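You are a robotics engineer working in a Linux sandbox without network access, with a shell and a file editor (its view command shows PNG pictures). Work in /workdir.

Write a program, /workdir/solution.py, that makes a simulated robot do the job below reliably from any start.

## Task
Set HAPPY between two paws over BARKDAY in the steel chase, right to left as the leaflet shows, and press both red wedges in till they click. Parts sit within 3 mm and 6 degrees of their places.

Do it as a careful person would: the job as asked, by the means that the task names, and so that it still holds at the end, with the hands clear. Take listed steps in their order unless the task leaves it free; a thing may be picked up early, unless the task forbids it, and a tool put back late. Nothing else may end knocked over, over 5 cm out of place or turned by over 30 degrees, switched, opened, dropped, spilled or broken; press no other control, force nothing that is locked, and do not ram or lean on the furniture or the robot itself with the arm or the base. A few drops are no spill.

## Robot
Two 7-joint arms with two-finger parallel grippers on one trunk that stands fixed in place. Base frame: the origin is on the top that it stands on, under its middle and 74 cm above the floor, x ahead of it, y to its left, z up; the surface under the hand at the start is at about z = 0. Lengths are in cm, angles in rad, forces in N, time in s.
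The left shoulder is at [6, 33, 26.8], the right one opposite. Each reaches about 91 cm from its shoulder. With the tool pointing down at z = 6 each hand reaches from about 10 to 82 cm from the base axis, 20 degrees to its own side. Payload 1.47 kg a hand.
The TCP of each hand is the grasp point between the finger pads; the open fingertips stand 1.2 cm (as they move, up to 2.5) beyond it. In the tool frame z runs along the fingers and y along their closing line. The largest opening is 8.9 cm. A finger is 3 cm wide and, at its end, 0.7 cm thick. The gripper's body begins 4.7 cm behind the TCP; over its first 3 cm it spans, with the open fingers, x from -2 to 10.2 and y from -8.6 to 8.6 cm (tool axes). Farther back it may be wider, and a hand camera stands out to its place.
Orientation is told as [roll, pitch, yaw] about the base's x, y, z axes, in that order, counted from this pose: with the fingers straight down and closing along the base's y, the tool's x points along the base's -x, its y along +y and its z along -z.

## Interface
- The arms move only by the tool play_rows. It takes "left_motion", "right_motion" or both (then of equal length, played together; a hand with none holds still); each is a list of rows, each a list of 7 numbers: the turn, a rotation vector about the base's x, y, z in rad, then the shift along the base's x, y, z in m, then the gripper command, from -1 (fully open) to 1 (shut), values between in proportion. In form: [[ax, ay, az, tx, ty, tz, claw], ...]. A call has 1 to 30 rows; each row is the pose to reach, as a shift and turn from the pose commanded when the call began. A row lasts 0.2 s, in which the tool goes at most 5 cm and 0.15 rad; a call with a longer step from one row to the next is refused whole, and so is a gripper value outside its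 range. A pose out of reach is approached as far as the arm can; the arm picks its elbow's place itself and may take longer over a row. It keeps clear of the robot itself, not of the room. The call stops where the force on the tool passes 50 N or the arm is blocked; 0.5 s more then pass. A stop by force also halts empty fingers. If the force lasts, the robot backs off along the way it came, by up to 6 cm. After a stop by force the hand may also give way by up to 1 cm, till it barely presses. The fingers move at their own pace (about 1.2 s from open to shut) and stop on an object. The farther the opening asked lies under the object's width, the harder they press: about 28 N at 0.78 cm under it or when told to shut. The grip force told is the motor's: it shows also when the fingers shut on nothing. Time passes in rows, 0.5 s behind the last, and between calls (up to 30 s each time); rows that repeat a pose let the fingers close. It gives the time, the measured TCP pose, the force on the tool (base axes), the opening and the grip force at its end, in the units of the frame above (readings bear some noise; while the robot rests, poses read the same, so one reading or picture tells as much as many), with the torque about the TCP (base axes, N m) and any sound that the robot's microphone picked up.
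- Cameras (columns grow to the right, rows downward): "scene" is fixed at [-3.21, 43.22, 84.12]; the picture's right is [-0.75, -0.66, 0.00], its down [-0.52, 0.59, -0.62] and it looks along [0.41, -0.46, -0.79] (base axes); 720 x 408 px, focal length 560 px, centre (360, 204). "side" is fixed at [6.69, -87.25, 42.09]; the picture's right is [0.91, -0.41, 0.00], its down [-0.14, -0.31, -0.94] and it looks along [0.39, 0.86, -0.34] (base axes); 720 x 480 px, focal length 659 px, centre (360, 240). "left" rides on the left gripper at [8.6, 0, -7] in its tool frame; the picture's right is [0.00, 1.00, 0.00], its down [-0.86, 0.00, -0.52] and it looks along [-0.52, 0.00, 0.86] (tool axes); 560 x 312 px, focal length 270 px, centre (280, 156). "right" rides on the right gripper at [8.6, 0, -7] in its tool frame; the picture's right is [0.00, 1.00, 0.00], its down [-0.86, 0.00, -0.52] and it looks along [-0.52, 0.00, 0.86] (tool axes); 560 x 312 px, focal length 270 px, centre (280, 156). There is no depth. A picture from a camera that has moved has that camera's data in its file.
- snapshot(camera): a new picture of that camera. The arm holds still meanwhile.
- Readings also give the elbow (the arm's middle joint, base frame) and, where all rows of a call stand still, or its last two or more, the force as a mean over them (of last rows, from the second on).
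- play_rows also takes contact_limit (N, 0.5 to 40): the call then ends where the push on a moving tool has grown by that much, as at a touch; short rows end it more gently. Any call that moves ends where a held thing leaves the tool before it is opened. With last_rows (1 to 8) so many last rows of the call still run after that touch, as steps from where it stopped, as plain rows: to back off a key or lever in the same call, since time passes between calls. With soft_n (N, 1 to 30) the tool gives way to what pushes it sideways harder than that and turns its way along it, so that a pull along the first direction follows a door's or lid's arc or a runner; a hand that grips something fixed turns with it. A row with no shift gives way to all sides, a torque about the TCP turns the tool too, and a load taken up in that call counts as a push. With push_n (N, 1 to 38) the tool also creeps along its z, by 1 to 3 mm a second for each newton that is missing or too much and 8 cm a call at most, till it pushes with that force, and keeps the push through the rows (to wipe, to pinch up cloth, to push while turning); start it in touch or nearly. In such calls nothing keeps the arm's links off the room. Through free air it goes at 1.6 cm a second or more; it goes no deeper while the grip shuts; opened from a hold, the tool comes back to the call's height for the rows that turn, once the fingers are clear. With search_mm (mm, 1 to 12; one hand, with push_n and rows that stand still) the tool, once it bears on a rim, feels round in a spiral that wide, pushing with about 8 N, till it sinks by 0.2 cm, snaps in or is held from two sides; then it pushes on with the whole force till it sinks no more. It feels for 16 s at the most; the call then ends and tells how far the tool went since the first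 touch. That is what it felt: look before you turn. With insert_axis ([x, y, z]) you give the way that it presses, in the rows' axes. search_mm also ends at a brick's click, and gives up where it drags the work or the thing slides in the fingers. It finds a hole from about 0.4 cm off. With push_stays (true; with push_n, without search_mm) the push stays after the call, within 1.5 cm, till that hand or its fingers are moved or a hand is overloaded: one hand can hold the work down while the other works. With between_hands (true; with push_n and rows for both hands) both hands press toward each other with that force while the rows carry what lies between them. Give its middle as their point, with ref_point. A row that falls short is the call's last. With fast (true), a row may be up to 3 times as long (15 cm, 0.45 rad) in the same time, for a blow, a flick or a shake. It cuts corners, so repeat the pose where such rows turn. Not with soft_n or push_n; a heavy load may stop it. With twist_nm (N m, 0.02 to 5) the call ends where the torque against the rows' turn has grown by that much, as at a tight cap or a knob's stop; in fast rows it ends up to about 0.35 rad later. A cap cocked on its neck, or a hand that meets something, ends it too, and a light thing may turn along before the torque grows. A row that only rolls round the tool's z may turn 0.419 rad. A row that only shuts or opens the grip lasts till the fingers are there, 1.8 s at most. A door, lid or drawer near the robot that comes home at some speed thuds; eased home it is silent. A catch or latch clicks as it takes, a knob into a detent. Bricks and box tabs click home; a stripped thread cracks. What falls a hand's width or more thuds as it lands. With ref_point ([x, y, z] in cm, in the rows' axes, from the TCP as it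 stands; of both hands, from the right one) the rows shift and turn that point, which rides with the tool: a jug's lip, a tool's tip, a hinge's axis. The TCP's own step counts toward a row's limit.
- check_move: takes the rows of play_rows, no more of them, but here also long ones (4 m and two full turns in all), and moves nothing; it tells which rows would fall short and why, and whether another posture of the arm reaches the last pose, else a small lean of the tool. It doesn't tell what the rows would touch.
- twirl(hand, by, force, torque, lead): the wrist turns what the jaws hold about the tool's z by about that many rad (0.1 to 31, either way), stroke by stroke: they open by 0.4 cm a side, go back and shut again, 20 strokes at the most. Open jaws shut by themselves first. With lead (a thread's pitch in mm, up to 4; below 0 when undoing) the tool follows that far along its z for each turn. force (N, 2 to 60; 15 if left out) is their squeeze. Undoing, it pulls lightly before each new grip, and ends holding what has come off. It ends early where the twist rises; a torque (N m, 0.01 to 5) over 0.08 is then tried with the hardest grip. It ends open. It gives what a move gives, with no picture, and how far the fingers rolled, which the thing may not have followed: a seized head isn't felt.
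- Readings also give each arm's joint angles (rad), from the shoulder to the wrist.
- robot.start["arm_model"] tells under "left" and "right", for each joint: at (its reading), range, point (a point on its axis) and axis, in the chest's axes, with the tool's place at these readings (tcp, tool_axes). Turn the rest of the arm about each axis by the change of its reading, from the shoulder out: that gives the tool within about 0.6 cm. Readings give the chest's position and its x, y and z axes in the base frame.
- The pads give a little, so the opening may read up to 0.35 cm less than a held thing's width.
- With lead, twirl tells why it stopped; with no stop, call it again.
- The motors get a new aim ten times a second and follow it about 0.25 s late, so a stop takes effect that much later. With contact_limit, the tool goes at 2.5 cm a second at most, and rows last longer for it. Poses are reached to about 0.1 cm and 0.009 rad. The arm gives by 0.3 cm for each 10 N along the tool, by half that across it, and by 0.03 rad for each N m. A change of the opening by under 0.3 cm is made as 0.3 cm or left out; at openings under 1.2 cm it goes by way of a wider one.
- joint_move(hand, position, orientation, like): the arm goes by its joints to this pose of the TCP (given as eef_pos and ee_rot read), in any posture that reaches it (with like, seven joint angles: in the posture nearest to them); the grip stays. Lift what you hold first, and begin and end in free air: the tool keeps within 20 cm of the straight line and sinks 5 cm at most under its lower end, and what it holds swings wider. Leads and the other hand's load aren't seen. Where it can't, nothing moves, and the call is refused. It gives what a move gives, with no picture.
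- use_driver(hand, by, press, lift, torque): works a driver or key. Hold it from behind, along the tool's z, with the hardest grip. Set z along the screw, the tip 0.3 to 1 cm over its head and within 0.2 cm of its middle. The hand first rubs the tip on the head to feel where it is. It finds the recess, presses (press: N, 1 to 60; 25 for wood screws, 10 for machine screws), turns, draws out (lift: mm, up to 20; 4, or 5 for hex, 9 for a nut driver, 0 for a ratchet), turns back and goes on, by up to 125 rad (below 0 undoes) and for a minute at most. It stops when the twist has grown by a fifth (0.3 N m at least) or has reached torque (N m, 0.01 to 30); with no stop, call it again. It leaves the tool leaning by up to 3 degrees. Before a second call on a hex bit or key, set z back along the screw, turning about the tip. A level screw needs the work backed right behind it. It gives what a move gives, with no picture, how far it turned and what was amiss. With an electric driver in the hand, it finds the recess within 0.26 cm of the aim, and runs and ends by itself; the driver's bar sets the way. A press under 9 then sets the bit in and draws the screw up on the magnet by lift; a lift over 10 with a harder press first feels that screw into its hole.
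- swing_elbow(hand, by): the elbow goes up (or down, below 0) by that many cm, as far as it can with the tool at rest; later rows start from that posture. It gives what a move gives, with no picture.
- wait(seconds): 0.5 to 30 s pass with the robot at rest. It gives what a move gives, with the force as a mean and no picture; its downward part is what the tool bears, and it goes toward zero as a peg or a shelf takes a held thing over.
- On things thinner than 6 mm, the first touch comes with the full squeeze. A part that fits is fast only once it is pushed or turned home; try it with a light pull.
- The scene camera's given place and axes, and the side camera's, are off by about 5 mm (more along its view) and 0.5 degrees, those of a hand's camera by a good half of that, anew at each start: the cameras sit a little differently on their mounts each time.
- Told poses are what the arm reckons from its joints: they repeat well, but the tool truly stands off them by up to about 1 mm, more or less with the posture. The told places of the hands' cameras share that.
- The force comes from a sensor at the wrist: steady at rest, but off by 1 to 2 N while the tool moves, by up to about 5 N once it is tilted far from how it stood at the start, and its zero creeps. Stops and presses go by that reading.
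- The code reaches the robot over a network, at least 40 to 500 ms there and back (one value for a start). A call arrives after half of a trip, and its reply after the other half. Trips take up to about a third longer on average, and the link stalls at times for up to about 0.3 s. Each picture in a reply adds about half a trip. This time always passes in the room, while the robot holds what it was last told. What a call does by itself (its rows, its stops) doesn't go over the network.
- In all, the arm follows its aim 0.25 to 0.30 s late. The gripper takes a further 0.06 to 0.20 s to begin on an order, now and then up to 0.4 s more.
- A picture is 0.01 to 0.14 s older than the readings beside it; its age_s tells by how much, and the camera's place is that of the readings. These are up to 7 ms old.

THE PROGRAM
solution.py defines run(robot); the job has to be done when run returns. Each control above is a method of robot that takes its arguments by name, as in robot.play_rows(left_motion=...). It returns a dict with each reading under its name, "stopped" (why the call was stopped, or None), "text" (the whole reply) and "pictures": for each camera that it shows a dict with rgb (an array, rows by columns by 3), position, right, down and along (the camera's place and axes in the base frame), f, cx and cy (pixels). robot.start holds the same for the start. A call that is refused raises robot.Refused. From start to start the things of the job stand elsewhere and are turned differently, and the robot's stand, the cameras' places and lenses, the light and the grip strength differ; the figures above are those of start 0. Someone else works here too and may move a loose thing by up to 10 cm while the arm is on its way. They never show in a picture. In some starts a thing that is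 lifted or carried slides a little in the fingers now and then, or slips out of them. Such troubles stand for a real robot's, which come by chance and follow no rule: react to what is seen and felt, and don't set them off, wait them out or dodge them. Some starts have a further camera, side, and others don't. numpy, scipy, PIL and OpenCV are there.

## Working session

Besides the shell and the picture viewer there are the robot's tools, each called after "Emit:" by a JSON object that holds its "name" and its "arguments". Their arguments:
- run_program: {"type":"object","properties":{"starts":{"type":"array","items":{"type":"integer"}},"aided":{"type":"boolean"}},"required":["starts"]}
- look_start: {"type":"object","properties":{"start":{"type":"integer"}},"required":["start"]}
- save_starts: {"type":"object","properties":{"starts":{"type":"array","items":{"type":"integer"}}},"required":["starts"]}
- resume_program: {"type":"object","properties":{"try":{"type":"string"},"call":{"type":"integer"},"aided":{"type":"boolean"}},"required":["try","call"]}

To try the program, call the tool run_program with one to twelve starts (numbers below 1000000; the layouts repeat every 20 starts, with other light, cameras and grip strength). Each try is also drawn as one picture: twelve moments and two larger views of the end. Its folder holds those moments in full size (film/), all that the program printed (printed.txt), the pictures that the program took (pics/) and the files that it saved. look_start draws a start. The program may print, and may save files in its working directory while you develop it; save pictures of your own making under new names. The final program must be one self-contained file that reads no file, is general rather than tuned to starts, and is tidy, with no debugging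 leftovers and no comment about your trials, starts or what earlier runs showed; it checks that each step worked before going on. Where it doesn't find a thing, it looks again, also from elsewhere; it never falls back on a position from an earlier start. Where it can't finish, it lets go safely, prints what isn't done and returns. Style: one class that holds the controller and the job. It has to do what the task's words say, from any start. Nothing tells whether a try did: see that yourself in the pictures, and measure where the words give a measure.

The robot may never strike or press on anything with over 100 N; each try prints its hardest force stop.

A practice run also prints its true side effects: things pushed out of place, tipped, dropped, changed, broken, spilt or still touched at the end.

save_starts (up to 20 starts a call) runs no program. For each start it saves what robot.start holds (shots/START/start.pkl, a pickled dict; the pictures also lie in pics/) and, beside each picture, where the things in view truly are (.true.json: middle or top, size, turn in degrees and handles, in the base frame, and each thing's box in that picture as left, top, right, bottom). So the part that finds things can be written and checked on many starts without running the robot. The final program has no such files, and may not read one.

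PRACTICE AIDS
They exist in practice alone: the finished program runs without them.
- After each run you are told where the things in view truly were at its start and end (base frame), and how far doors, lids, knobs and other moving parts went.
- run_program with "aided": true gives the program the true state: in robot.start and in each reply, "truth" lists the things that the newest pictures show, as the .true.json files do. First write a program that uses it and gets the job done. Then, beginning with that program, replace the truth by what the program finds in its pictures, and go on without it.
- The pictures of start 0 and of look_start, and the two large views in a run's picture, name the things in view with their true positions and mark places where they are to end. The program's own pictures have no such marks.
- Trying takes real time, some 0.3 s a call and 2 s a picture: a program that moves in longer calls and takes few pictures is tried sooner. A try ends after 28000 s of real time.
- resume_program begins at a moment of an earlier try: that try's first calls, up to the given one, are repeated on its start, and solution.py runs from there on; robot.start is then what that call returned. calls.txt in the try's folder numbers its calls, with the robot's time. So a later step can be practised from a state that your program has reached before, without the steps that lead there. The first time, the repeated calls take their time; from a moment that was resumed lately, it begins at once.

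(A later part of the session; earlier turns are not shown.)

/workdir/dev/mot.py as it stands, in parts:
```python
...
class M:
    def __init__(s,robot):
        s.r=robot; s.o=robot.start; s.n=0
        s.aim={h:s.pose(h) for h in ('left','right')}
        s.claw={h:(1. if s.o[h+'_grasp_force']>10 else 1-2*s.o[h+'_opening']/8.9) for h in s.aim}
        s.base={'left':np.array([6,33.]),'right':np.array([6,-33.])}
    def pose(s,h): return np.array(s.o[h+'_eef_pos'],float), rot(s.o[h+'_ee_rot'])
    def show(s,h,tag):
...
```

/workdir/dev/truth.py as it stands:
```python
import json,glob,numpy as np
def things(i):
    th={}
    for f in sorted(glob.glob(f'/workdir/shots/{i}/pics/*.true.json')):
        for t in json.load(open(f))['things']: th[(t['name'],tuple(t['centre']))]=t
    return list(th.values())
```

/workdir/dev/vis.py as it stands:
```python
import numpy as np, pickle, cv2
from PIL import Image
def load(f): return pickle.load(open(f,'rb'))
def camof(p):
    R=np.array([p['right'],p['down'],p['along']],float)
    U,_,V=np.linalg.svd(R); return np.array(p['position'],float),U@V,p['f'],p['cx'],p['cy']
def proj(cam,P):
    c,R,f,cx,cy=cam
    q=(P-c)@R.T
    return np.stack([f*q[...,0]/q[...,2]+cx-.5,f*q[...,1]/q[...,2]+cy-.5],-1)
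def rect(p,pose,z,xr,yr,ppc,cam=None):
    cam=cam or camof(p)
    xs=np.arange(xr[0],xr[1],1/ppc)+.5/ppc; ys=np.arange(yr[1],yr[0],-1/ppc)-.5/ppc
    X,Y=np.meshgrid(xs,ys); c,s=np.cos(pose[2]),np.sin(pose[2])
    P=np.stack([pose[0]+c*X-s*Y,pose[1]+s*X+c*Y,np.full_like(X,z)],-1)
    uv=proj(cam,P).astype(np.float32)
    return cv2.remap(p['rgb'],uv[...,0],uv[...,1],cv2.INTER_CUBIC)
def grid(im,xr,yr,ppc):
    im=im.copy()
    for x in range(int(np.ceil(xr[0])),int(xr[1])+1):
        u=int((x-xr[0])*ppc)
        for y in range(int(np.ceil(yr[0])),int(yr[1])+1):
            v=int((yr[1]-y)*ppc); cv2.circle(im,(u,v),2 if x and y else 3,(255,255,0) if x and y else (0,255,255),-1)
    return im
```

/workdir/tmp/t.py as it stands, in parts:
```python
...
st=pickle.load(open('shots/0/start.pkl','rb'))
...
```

View /workdir/tmp/m.png

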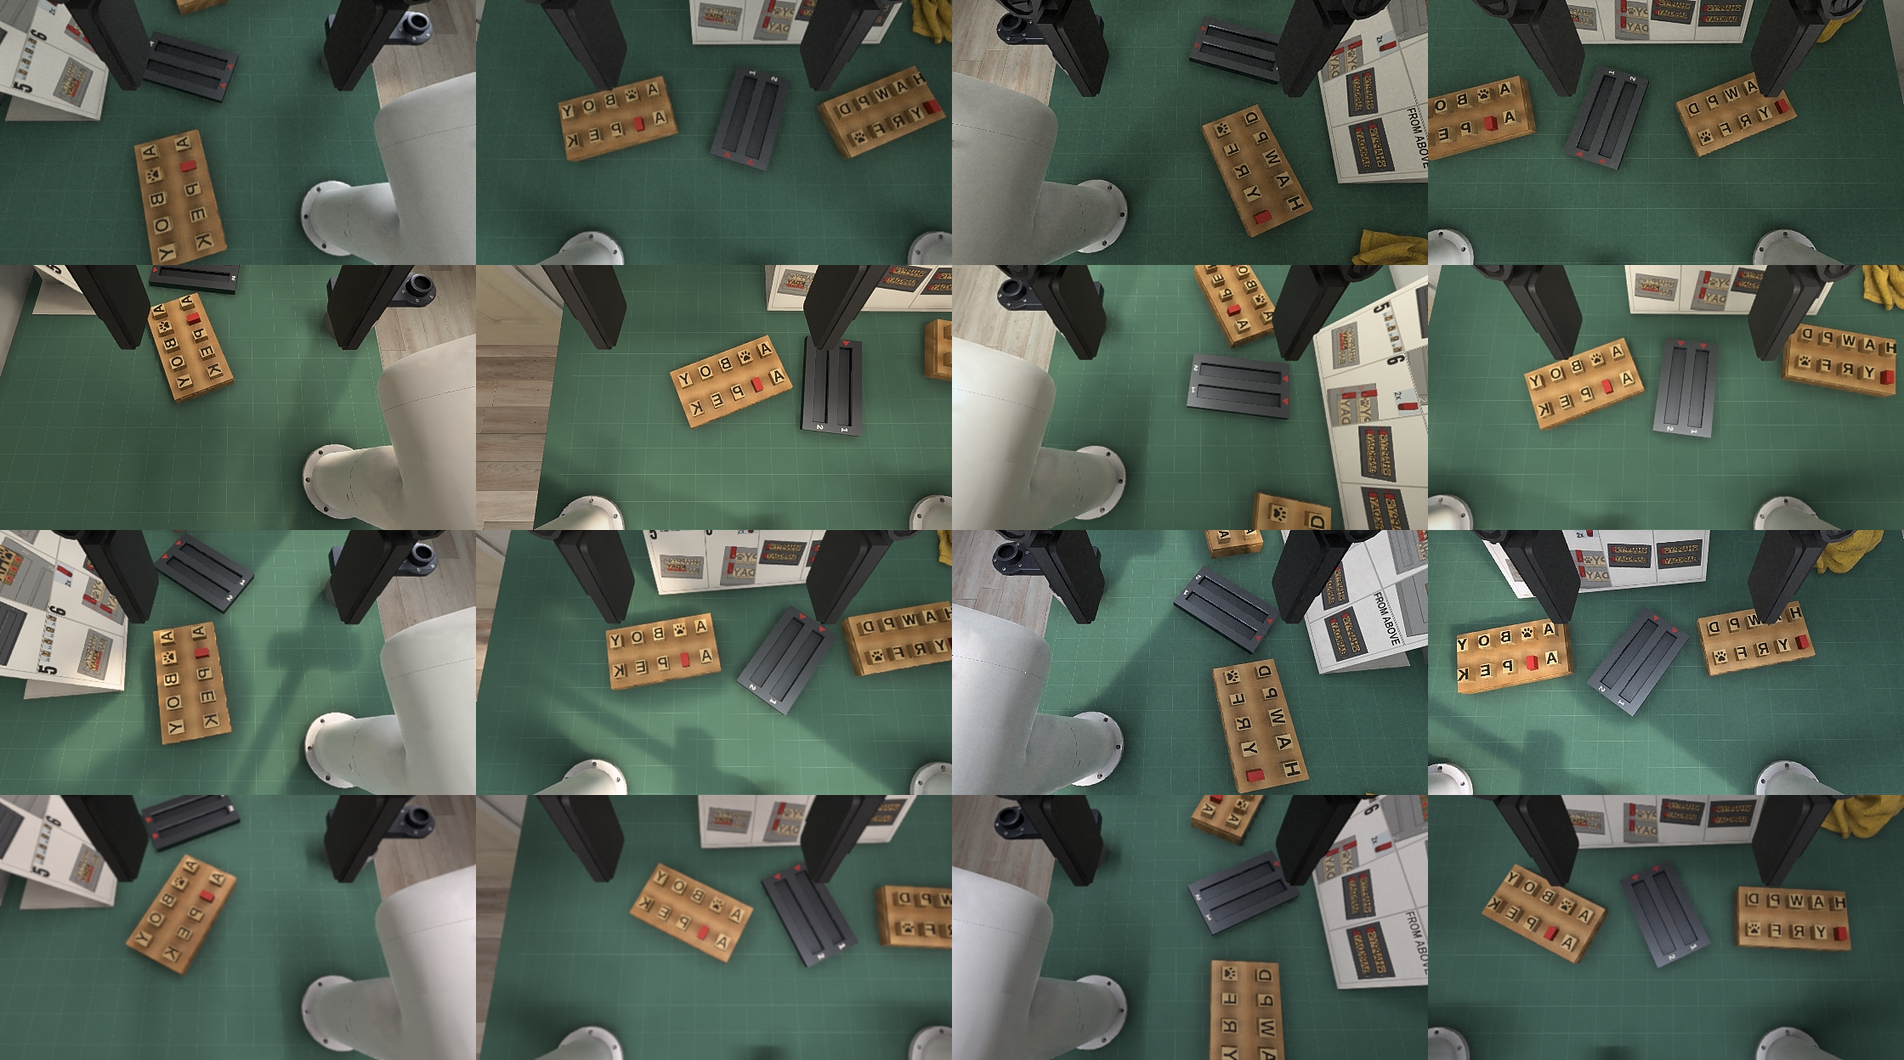

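```bash
cd /workdir; cat > dev/model.py <<'EOF'
import numpy as np, pickle, cv2, glob
from scipy.spatial.transform import Rotation as Rot
from scipy.optimize import least_squares
from PIL import Image
from vis import *
np.set_printoptions(precision=3,suppress=True,linewidth=170)
TRAY={'left':['YOB*A','KEP|A'],'right':['DPWAH','*FRY|']}
def rz(a): return Rot.from_rotvec([0,0,a]).as_matrix()
def mounted(cam,m):
    c,R,f,cx,cy=cam
    return c+R.T@m[:3],Rot.from_rotvec(m[3:6]).as_matrix()@R,f*(1+(m[6] if len(m)>6 else 0)),cx,cy
def traypose(truth,h):
    cy=truth[0]['centre'][1]; Q=[t for t in truth[1:] if (t['centre'][1]>cy)==(h=='left')]
    yaw=np.radians(Q[0]['yaw']); P=np.array([t['centre'][:2] for t in Q]); L=P@rz(yaw)[:2,:2]
    mid=(L.max(0)+L.min(0))/2
    G=np.stack([np.round((L[:,0]-mid[0])/4.2)*4.2,np.sign(L[:,1]-mid[1])*3],1)
    A=G-G.mean(0); Bm=P-P.mean(0); yaw=np.arctan2((A[:,0]*Bm[:,1]-A[:,1]*Bm[:,0]).sum(),(A*Bm).sum())
    return np.r_[P.mean(0)-rz(yaw)[:2,:2]@G.mean(0),yaw]
def cells(h):
    return [(g,4.2*(k-2),3-6*r) for r,row in enumerate(TRAY[h]) for k,g in enumerate(row)]
def sub(pose,x,y): return np.r_[pose[:2]+rz(pose[2])[:2,:2]@[x,y],pose[2]]
def sample(polys,step):
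    P=[];N=[]
    for poly in polys:
        for a,b in zip(poly,np.roll(poly,-1,0)):
            L=np.linalg.norm(b-a); n=max(1,int(round(L/step)))
            for t in (np.arange(n)+.5)/n: P.append(a+t*(b-a)); N.append(np.array([(b-a)[1],-(b-a)[0]])/L)
    return np.array(P),np.array(N)
def fingers(d,cam):
    o=d['last']; h=d['hand']; R=Rot.from_euler('xyz',o[h+'_ee_rot']).as_matrix()@np.diag([-1,1,-1.]); p=np.array(o[h+'_eef_pos']); op=o[h+'_opening']
    mask=np.zeros((312,560),np.uint8); tip=2.5 if op<5 else 1.3
    for sg in (1,-1):
        B=np.array([[x,sg*(op/2+y),z] for x in (-1.7,1.7) for y,z in((-.15,tip+.15),(1.0,tip+.15),(-.15,-5),(3.2,-5))])
        cv2.fillConvexPoly(mask,cv2.convexHull(np.round(proj(cam,p+B@R.T)).astype(np.int32)),1)
    return mask
def measure(img,cam,P,N,reach,mask=None):
    T=np.cross(N,[0,0,1.]); u=proj(cam,P); t=proj(cam,P+.05*T)-u; t/=np.linalg.norm(t,axis=1)[:,None]
    n=np.stack([t[:,1],-t[:,0]],1); n*=np.sign(((proj(cam,P+.05*N)-u)*n).sum(1))[:,None]
    s=np.arange(-reach-1,reach+1.01,.5)
    prof=0
    for a in (-.7,0,.7):
        q=(u[:,None]+s[None,:,None]*n[:,None]+a*t[:,None]).astype(np.float32)
        prof=prof+cv2.remap(img,q[...,0],q[...,1],cv2.INTER_CUBIC,borderMode=cv2.BORDER_REPLICATE)/3
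    g=prof[:,2:]-prof[:,:-2]; k=g[:,1:-1].argmax(1)+1; i=np.arange(len(k))
    a,b,c=g[i,k-1],g[i,k],g[i,k+1]
    off=s[k+1]+.25*(a-c)/np.minimum(a-2*b+c,-1e-6)
    ok=(b>=a)&(b>=c)&(b>0)&(u[:,0]>4)&(u[:,0]<img.shape[1]-5)&(u[:,1]>4)&(u[:,1]<img.shape[0]-5)
    if mask is not None: ok&=mask[np.clip(u[:,1].astype(int),0,311),np.clip(u[:,0].astype(int),0,559)]==0
    return u+off[:,None]*n,n,np.where(ok,b,0)
def sessions(kind):
    S={}
    for r in sorted(glob.glob('/workdir/runs/008_start*')):
        for f in sorted(glob.glob(f'{r}/*{kind}.pkl')):
            d=load(f); S.setdefault((int(r.split('start')[1]),d['hand']),[]).append(d)
    return S
def outline(soft,ppc,half,eps=0.012):
    up=4; big=cv2.resize(soft,None,fx=up,fy=up,interpolation=cv2.INTER_CUBIC)
    cs,_=cv2.findContours((big>.5).astype(np.uint8),cv2.RETR_LIST,cv2.CHAIN_APPROX_NONE)
    out=[]
    for c in cs:
        if cv2.contourArea(c)<(0.2*ppc*up)**2: continue
        a=cv2.approxPolyDP(c,eps*ppc*up,True)[:,0].astype(float)
        a=np.stack([(a[:,0]+.5)/ppc/up-half[0],half[1]-(a[:,1]+.5)/ppc/up],1)
        if np.abs(a.mean(0)).max()<1.0: out.append(a)
    return out
EOF
cat > dev/b1.py <<'EOF'
from model import *
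from truth import things
S=sessions('tray'); ppc=60; half=(1.6,1.6); ZT=4.73; REL=.15
tr={k:traypose(sorted(things(k[0]),key=lambda t:'chase' not in t['name']),k[1]) for k in S}
def patch(d,cam,pose,z): return rect(d['pic'],pose,z,(-1.6,1.6),(-1.6,1.6),ppc,cam).astype(np.float32)
def soft(p):
    r=p[...,0]; c=r[36:-36,48:-48]; lo,hi=np.percentile(c,10),np.percentile(c,85); return np.clip((hi-r)/(hi-lo),-.2,1.2)
# first outlines: from the most frontal view, centred on their bounding box
G={}
for k in [(0,'right'),(0,'left')]:
    for g,x,y in cells(k[1]):
        if g in G or g=='|': continue
        pose=sub(tr[k],x,y); P=np.r_[pose[:2],ZT]
        def q(d):
            c=camof(d['pic']); u=proj(c,P); v=P-c[0]
            ok=30<u[0]<530 and 30<u[1]<185
            return -v[2]/np.linalg.norm(v)**2*(-v[2]/np.linalg.norm(v))**4*ok
        d=max(S[k],key=q); s=soft(patch(d,None,pose,ZT-.07)); s[:12]=s[-12:]=0; s[:,:14]=s[:,-14:]=0
        m=(s>.62).astype(np.uint8); m=cv2.morphologyEx(m,cv2.MORPH_OPEN,np.ones((9,9),np.uint8)); n,lab,st,cen=cv2.connectedComponentsWithStats(m)
        keep=np.isin(lab,[i for i in range(1,n) if st[i,4]>350 and np.abs(cen[i]-96).max()<58])
        po=outline(cv2.GaussianBlur(keep.astype(np.float32),(0,0),1),ppc,half,.03); A=np.vstack(po); mid=(A.max(0)+A.min(0))/2
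        G[g]=[p-mid for p in po]; print(g,[len(p) for p in po],mid,A.max(0)-A.min(0))
pickle.dump(G,open('/workdir/tmp/G0.pkl','wb'))
im=np.full((200,200*len(G)),255,np.uint8)
for i,g in enumerate(G): cv2.polylines(im,[np.round(p*[60,-60]+[100+200*i,100]).astype(np.int32) for p in G[g]],True,0)
Image.fromarray(np.vstack([im[:,:1400],np.pad(im[:,1400:],((0,0),(0,2800-im.shape[1])))])).save('/workdir/tmp/m.png')
EOF
cd dev; python3 b1.py
```

```text
D [12, 12] [0.071 0.067] [1.871 2.163]
P [9, 14] [0.008 0.054] [1.679 2.154]
W [25] [0.108 0.181] [2.413 2.1  ]
A [7, 12] [0.15  0.169] [1.829 2.092]
H [17] [0.108 0.192] [1.879 2.129]
* [12, 8, 8, 8, 8, 7] [-0.14   0.148] [2.442 2.492]
F [20, 11] [-0.217  0.09 ] [2.129 2.608]
R [10, 20] [ 0.16 -0.14] [1.775 2.108]
Y [16] [0.169 0.042] [1.658 2.113]
O [15, 15] [-0.275  0.358] [1.913 2.046]
B [9, 8, 17] [-0.225  0.317] [1.779 2.062]
K [19] [-0.21   0.285] [1.783 2.058]
E [20] [-0.221  0.356] [1.604 2.075]
```

View /workdir/tmp/m.png

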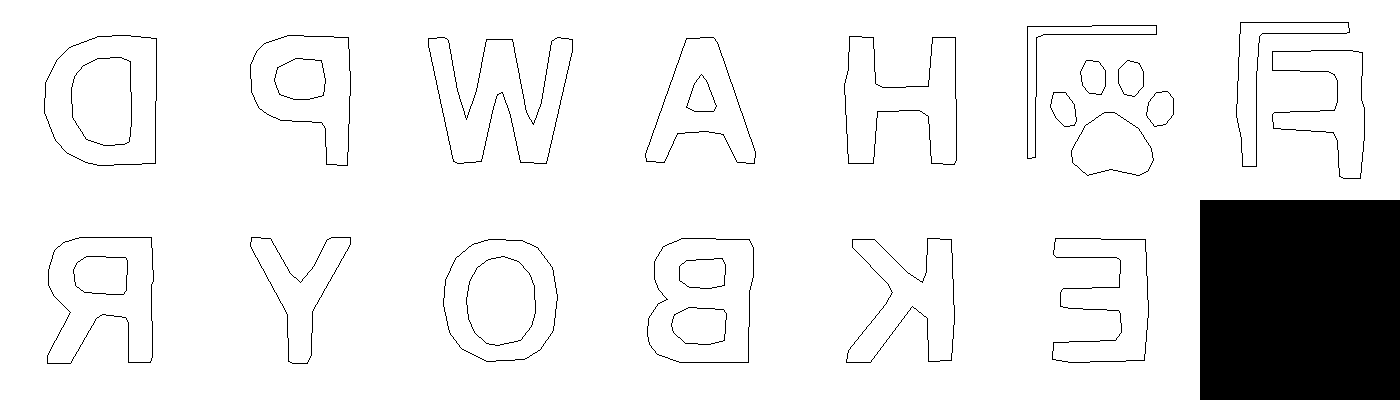

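```bash
cd /workdir; cat > dev/b2.py <<'EOF'
from model import *
from truth import things
import sys
S=sessions('tray'); ppc=60; half=(1.6,1.6); ZT=4.73; REL=.15
G=pickle.load(open('/workdir/tmp/G0.pkl','rb'))
for g in '*F':
    po=[p for p in G[g] if not (np.ptp(p,axis=0).min()>1.9 and len(p)<13)]; A=np.vstack(po); G[g]=[p-(A.max(0)+A.min(0))/2 for p in po]
def area(p): return .5*np.sum(p[:,0]*np.roll(p[:,1],-1)-p[:,1]*np.roll(p[:,0],-1))
def orient(po): return po if sum(area(p) for p in po)>0 else [p[::-1] for p in po]
def draw(po,ppc,h):
    n=int(2*h*ppc); im=np.zeros((n*4,n*4),np.uint8); cv2.fillPoly(im,[np.round((p*[1,-1]+h)*ppc*4-.5).astype(np.int32) for p in po],255)
    return cv2.resize(im,(n,n),interpolation=cv2.INTER_AREA).astype(np.float32)/255
tr0={k:traypose(sorted(things(k[0]),key=lambda t:'chase' not in t['name']),k[1]) for k in S}
X={k:np.r_[np.zeros(7),tr0[k],np.zeros(3*len(S[k]))] for k in S}
def cams(k,x): 
    out=[]
    for i,d in enumerate(S[k]):
        c=mounted(camof(d['pic']),x[:7]); out.append((c[0]+x[10+3*i:13+3*i],*c[1:]))
    return out
def solve(k,obs,sig):
    def res(x):
        C=cams(k,x); Rt=rz(x[9]); t=np.r_[x[7:9],0]; r=[]
        for i,L,u,n,w in obs: r.append(w*((proj(C[i],L@Rt.T+t)-u)*n).sum(1)/sig)
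        r=np.concatenate(r); r=r/(1+(r*sig/.6)**2)**.25
        return np.r_[r,x[:3]/.3,x[3:6]/.01,x[6]/FS,x[10:]/.03]
    X[k]=least_squares(res,X[k],x_scale='jac',max_nfev=15).x
FS=float(sys.argv[1])
for k in S:
    for d in S[k]: d['mask']=fingers(d,camof(d['pic'])); d['R']=cv2.GaussianBlur(d['pic']['rgb'][...,0].astype(np.float32),(0,0),.6)
    obs=[]
    for i,d in enumerate(S[k]):
        cam=camof(d['pic'])
        for g,x,y in cells(k[1]):
            if g=='|': continue
            pose=sub(tr0[k],x,y); u=proj(cam,np.r_[pose[:2],ZT])
            if not(25<u[0]<535 and 25<u[1]<190): continue
            p=rect(d['pic'],pose,ZT-.07,(-2,2),(-2,2),20)[...,0].astype(np.float32)
            sc=cv2.matchTemplate(p,1-draw(G[g],20,1.2),cv2.TM_CCOEFF_NORMED); j=np.unravel_index(sc.argmax(),sc.shape)
            if sc.max()<.6: continue
            q=sub(pose,(j[1]-16)/20,-(j[0]-16)/20); u=proj(cam,np.r_[q[:2],ZT-.07])
            obs.append((i,np.array([[x,y,ZT-.07]]*2),np.array([u,u]),np.eye(2),np.ones(2)))
    solve(k,obs,.7)
for it in range(4):
    acc={g:[0,0] for g in G}
    for k in S:
        for reach in (2.5,1.5):
            obs=[]; x=X[k]; Rt=rz(x[9]); t=np.r_[x[7:9],0]
            for i,(d,cam) in enumerate(zip(S[k],cams(k,x))):
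                LL=[];NN=[]
                for g,cx,cy in cells(k[1]):
                    if g=='|': continue
                    P,N=sample(orient(G[g]),.2); L=np.c_[P+[cx,cy],np.full(len(P),ZT)]; N=np.c_[N,np.zeros(len(N))]
                    L[:,2]-=REL*(((cam[0]-L@Rt.T-t)*(N@Rt.T)).sum(1)>0); LL.append(L); NN.append(N)
                L=np.vstack(LL); N=np.vstack(NN)
                u,n,w=measure(d['R'],cam,L@Rt.T+t,N@Rt.T,reach,d['mask']); ok=w>6
                obs.append((i,L[ok],u[ok],n[ok],np.ones(ok.sum())))
            solve(k,obs,.8)
        x=X[k]; C=cams(k,x); Rt=rz(x[9]); t=np.r_[x[7:9],0]
        r=np.concatenate([((proj(C[i],L@Rt.T+t)-u)*n).sum(1) for i,L,u,n,w in obs])
        if it==3: print(k,len(S[k]),'mount',x[:3],np.degrees(x[3:6]),round(x[6],4),'tray',x[7:10]-tr0[k],'view',x[10:].std().round(3),'res',np.median(r).round(2),np.median(abs(r)).round(2))
        for d,cam in zip(S[k],C):
            for g,cx,cy in cells(k[1]):
                if g=='|': continue
                pose=sub(x[7:10],cx,cy); P=np.r_[pose[:2],ZT]; u=proj(cam,P); v=cam[0]-P; D=np.linalg.norm(v)
                if not(35<u[0]<525 and 35<u[1]<180) or v[2]/D<.88: continue
                p=rect(d['pic'],pose,ZT-REL/2,(-1.6,1.6),(-1.6,1.6),ppc,cam)[...,0].astype(np.float32)
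                m=draw(G[g],ppc,1.6); ins=cv2.erode(m,np.ones((11,11)))>.99; out=(cv2.dilate(m,np.ones((13,13)))<.01); out[:30]=out[-30:]=0; out[:,:45]=out[:,-45:]=0
                lo,hi=np.median(p[ins]),np.median(p[out]); w=(v[2]/D)**24/D**2
                acc[g][0]=acc[g][0]+w*(hi-p)/(hi-lo); acc[g][1]+=w
    A={g:a/w for g,(a,w) in acc.items()}
    for g in G:
        near=cv2.dilate(draw(G[g],ppc,1.6),np.ones((7,7)))>.01
        po=outline((A[g]*near).astype(np.float32),ppc,half,.015); V=np.vstack(po); mid=(V.max(0)+V.min(0))/2
        G[g]=orient([p-(0 if it else mid) for p in po])
        if it==3: print(g,[len(p) for p in po],mid,V.max(0)-V.min(0))
pickle.dump((G,X,A),open('/workdir/tmp/G1.pkl','wb'))
L=[]
for g in G:
    im=cv2.cvtColor(cv2.resize(np.clip(230-200*A[g],0,255).astype(np.uint8),None,fx=2,fy=2),cv2.COLOR_GRAY2RGB)
    cv2.polylines(im,[np.round(p*[120,-120]+192).astype(np.int32) for p in G[g]],True,(255,0,0)); L.append(im)
L+=[L[0]*0]*2
Image.fromarray(np.vstack([np.hstack(L[i:i+5]) for i in (0,5,10)])).save('/workdir/tmp/m.png')
EOF
cd dev; time python3 b2.py 0.02
```

```text
(0, 'left') 7 mount [-0.157  0.08  -0.005] [ 0.326  0.421 -0.145] 0.0001 tray [ 0.064  0.074 -0.002] view 0.01 res 0.33 0.33
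(0, 'right') 7 mount [0.068 0.014 0.385] [-0.337 -0.042 -0.029] -0.0003 tray [ 0.059 -0.063 -0.002] view 0.017 res 0.46 0.47
(1, 'left') 7 mount [-0.014  0.106  0.138] [-0.192  0.165  0.2  ] -0.0002 tray [ 0.037 -0.034  0.004] view 0.012 res 0.36 0.36
(1, 'right') 7 mount [ 0.081  0.353 -0.259] [-0.58   0.02   0.119] -0.0045 tray [-0.027 -0.015 -0.   ] view 0.011 res 0.23 0.25
(10, 'left') 7 mount [0.255 0.134 0.194] [-0.022 -0.266  0.34 ] -0.0037 tray [ 0.101 -0.119  0.   ] view 0.013 res 0.34 0.35
(10, 'right') 7 mount [-0.021  0.135 -0.147] [-0.058  0.252 -0.04 ] -0.0029 tray [-0.177 -0.005 -0.001] view 0.012 res 0.21 0.23
(15, 'left') 7 mount [-0.1   -0.012  0.332] [-0.065  0.086  0.086] -0.003 tray [-0.107 -0.029  0.001] view 0.012 res 0.56 0.56
(15, 'right') 7 mount [-0.041  0.021  0.278] [-0.111 -0.148 -0.087] -0.0019 tray [ 0.086  0.081 -0.003] view 0.015 res 0.42 0.44
(2, 'left') 5 mount [ 0.081 -0.121  0.372] [-0.198  0.16   0.078] 0.0008 tray [-0.019  0.038 -0.001] view 0.009 res 0.22 0.24
(2, 'right') 7 mount [-0.113  0.215 -0.208] [-0.223 -0.181  0.438] -0.0063 tray [ 0.017 -0.092  0.001] view 0.014 res 0.33 0.35
(9, 'left') 7 mount [-0.01   0.053  0.087] [-0.186  0.013 -0.226] -0.0009 tray [ 0.112 -0.03  -0.   ] view 0.011 res 0.29 0.3
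(9, 'right') 7 mount [-0.016 -0.028 -0.412] [-0.443 -0.149  0.018] -0.0064 tray [-0.016 -0.085 -0.   ] view 0.012 res 0.34 0.36
D [15, 19] [0.017 0.008] [1.879 2.112]
P [13, 21] [0.017 0.015] [1.721 2.15 ]
W [30] [-0.002  0.015] [2.425 2.108]
A [7, 17] [-0.    0.01] [1.912 2.1  ]
H [24] [0.002 0.021] [1.833 2.112]
* [20, 15, 16, 15, 15] [0.004 0.002] [2.062 1.925]
F [31, 25] [-0.217  0.146] [2.121 2.571]
R [12, 27] [ 0.027 -0.008] [1.817 2.129]
Y [17] [-0.008  0.006] [1.821 2.125]
O [19, 26] [-0.006  0.015] [1.95 2.1 ]
B [13, 9, 20] [0.008 0.01 ] [1.754 2.083]
K [41] [0.06  0.071] [2.033 2.279]
E [28] [0.    0.013] [1.638 2.121]
real	0m28.993s
user	0m49.684s
sys	0m0.539s
```

View /workdir/tmp/m.png

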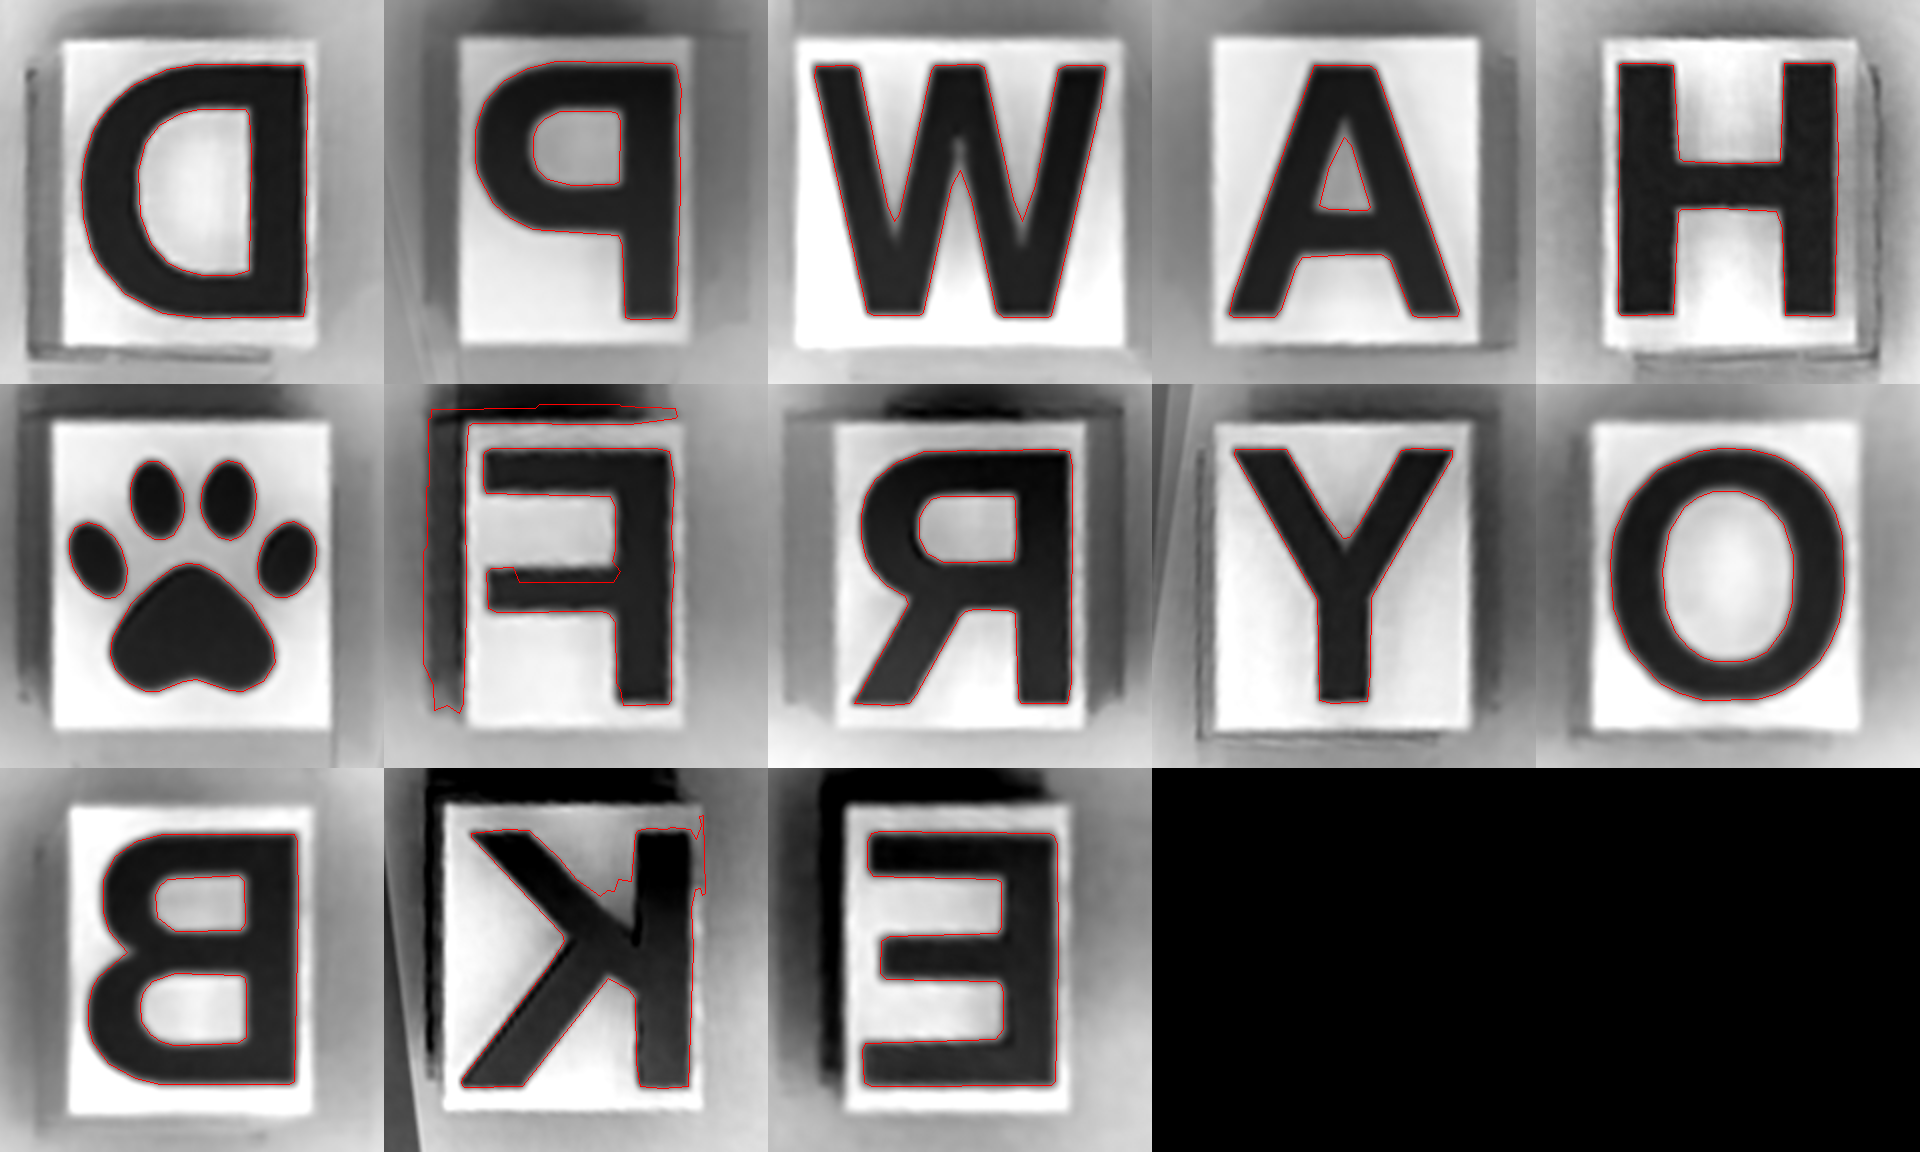

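```bash
cd /workdir/dev; cat > b3.py <<'EOF'
from model import *
from truth import things
G,X,A=pickle.load(open('/workdir/tmp/G1.pkl','rb'))
for g in 'DP*ROB':
    print(g,[' '.join(f'{x},{y}' for x,y in np.round(cv2.approxPolyDP((p*100).astype(np.float32),2.2,True)[:,0]).astype(int)) for p in G[g]])
S=sessions('chase'); ppc=80; xr=(-11,11); yr=(-6.5,6.5)
# align every view to a running mean on the marks, then average
acc=0;W=0; ref=None; rows=[]
for k in S:
    ch=[t for t in things(k[0]) if 'chase' in t['name']][0]; pose=np.r_[ch['centre'][:2],np.radians(ch['yaw'])]
    for d in S[k]:
        cam=mounted(camof(d['pic']),X[k][:7])
        im=rect(d['pic'],pose,1.72,xr,yr,40,cam).astype(np.float32); r=im[...,0]; pts=[]
        for x,y in ((-9.2,2.4),(-9.2,-2.4),(9.1,2.4),(9.1,-2.4)):
            u,v=int((x+11)*40),int((6.5-y)*40); w=r[v-36:v+36,u-28:u+28]; lo,hi=np.percentile(w,30),np.percentile(w,96)
            m=(w-lo>.5*(hi-lo)); 
            if lo<5 or hi<lo*1.5 or hi-lo<35 or m[0].any() or m[-1].any() or m[:,0].any() or m[:,-1].any(): pts.append([np.nan]*2); continue
            yy,xx=np.nonzero(m); pts.append([(u-28+xx.mean()+.5)/40-11,6.5-(v-36+yy.mean()+.5)/40])
        pts=np.array(pts); rows.append((k,d,cam,pose,pts))
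full=np.array([r[4] for r in rows if np.isfinite(r[4]).all()]); print(len(rows),len(full)); M=full.mean(0); print(M,full.std(0))
pickle.dump((rows,M),open('/workdir/tmp/ch.pkl','wb'))
out=[]
for k,d,cam,pose,pts in rows:
    ok=np.isfinite(pts[:,0])
    if ok.sum()<4: continue
    a=M[ok]-M[ok].mean(0); b=pts[ok]-pts[ok].mean(0); th=np.arctan2((a[:,0]*b[:,1]-a[:,1]*b[:,0]).sum(),(a*b).sum()); t=pts[ok].mean(0)-rz(th)[:2,:2]@M[ok].mean(0)
    p2=sub(pose,*t)+[0,0,th]; out.append((k,d,cam,p2)); 
    acc=acc+rect(d['pic'],p2,1.72,xr,yr,ppc,cam).astype(np.float32); W+=1
    print(k,t,np.degrees(th).round(2),(np.linalg.norm(b)/np.linalg.norm(a)).round(4))
pickle.dump(out,open('/workdir/tmp/ch2.pkl','wb'))
im=np.clip(acc/W*1.5,0,255).astype(np.uint8); Image.fromarray(grid(im,xr,yr,ppc)).save('/workdir/tmp/m.png')
EOF
python3 b3.py
```

```text
D ['44,69 48,64 49,34 48,-65 34,-69 8,-69 -20,-59 -34,-44 -44,-19 -45,17 -39,41 -27,56 -10,66 6,69', '-48,90 -77,62 -90,27 -91,-21 -79,-59 -57,-84 -25,-101 12,-105 92,-104 96,-79 96,79 92,106 3,106 -21,102']
P ['-32,55 -14,67 34,66 37,59 36,9 -4,6 -24,11 -32,19 -36,30', '-61,92 -77,75 -84,52 -82,16 -69,-9 -55,-22 -36,-31 35,-36 41,-104 80,-105 84,-99 88,85 84,105 80,108 -16,109 -41,104']
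* ['-69,-65 -64,-77 -54,-89 -39,-96 -29,-96 3,-86 42,-96 59,-87 69,-71 67,-53 49,-24 23,1 6,10 -16,7 -51,-23 -67,-51', '-97,41 -102,31 -99,6 -82,-14 -72,-18 -64,-17 -55,-4 -59,23 -76,42 -87,45', '85,46 68,39 56,19 56,-6 69,-17 86,-14 96,-5 102,8 102,31 97,39', '-38,96 -45,90 -50,81 -51,56 -38,35 -23,31 -16,34 -8,46 -8,69 -18,89 -29,96', '29,96 21,93 13,84 6,59 14,40 21,33 32,30 40,33 49,43 53,68 51,80 40,94']
R ['-31,56 -24,64 -16,66 44,66 47,35 45,15 -14,12 -28,19 -34,31', '91,104 -30,104 -54,95 -71,81 -79,66 -83,51 -79,18 -72,4 -61,-7 -46,-17 -44,-23 -88,-106 -43,-106 -1,-34 11,-28 39,-28 46,-31 51,-106 89,-106 93,-89 94,91']
O ['-12,71 9,71 29,63 46,44 54,18 54,-21 48,-42 32,-62 12,-71 -11,-71 -32,-60 -44,-47 -53,-26 -55,5 -49,37 -37,58', '-24,104 -59,89 -83,62 -97,27 -96,-27 -82,-62 -57,-89 -21,-104 24,-102 56,-89 76,-71 85,-56 97,-11 95,33 89,54 79,71 54,94 41,100 19,106']
B ['-41,-27 -33,-18 -14,-11 40,-12 45,-21 45,-64 38,-69 -16,-71 -26,-68 -35,-62 -42,-51', '44,66 44,31 40,25 -14,24 -29,36 -31,54 -21,67 39,71', '85,105 -25,105 -46,99 -64,86 -74,67 -74,40 -69,24 -54,6 -79,-14 -87,-38 -84,-67 -70,-86 -47,-99 -26,-103 85,-101 89,44']
88 23
[[-9.3    2.362]
 [-9.283 -2.444]
 [ 9.166  2.374]
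 [ 9.216 -2.404]] [[0.101 0.088]
 [0.112 0.086]
 [0.09  0.135]
 [0.091 0.135]]
(0, 'left') [ 0.066 -0.013] 0.04 1.0009
(0, 'left') [ 0.061 -0.1  ] 0.12 1.0016
(0, 'right') [-0.089 -0.091] 0.36 1.0005
(0, 'right') [-0.118 -0.059] 0.44 1.0003
(1, 'left') [0.101 0.008] 0.38 0.9999
(1, 'left') [ 0.111 -0.032] 0.38 0.9987
(1, 'right') [ 0.084 -0.066] 0.31 0.9962
(1, 'right') [ 0.035 -0.015] 0.25 0.9997
(10, 'left') [-0.117  0.048] 0.22 1.0002
(10, 'left') [-0.152  0.074] 0.12 1.0012
(10, 'left') [-0.16   0.049] 0.25 1.0004
(10, 'right') [0.076 0.132] 0.37 0.9995
(10, 'right') [0.04  0.165] 0.42 0.9983
(15, 'left') [ 0.105 -0.038] -0.74 1.0019
(15, 'right') [-0.126 -0.127] -0.77 1.0025
(15, 'right') [-0.111 -0.144] -0.73 1.001
(15, 'right') [-0.108 -0.129] -0.62 1.0016
(2, 'left') [ 0.082 -0.041] -0.26 0.9995
(2, 'left') [ 0.112 -0.027] -0.23 0.9969
(2, 'left') [ 0.095 -0.026] -0.24 0.9982
(2, 'right') [-0.014  0.116] -0.11 1.0018
(2, 'right') [-0.025  0.15 ] -0.16 1.0006
(9, 'left') [0.051 0.167] 0.23 0.9993
```

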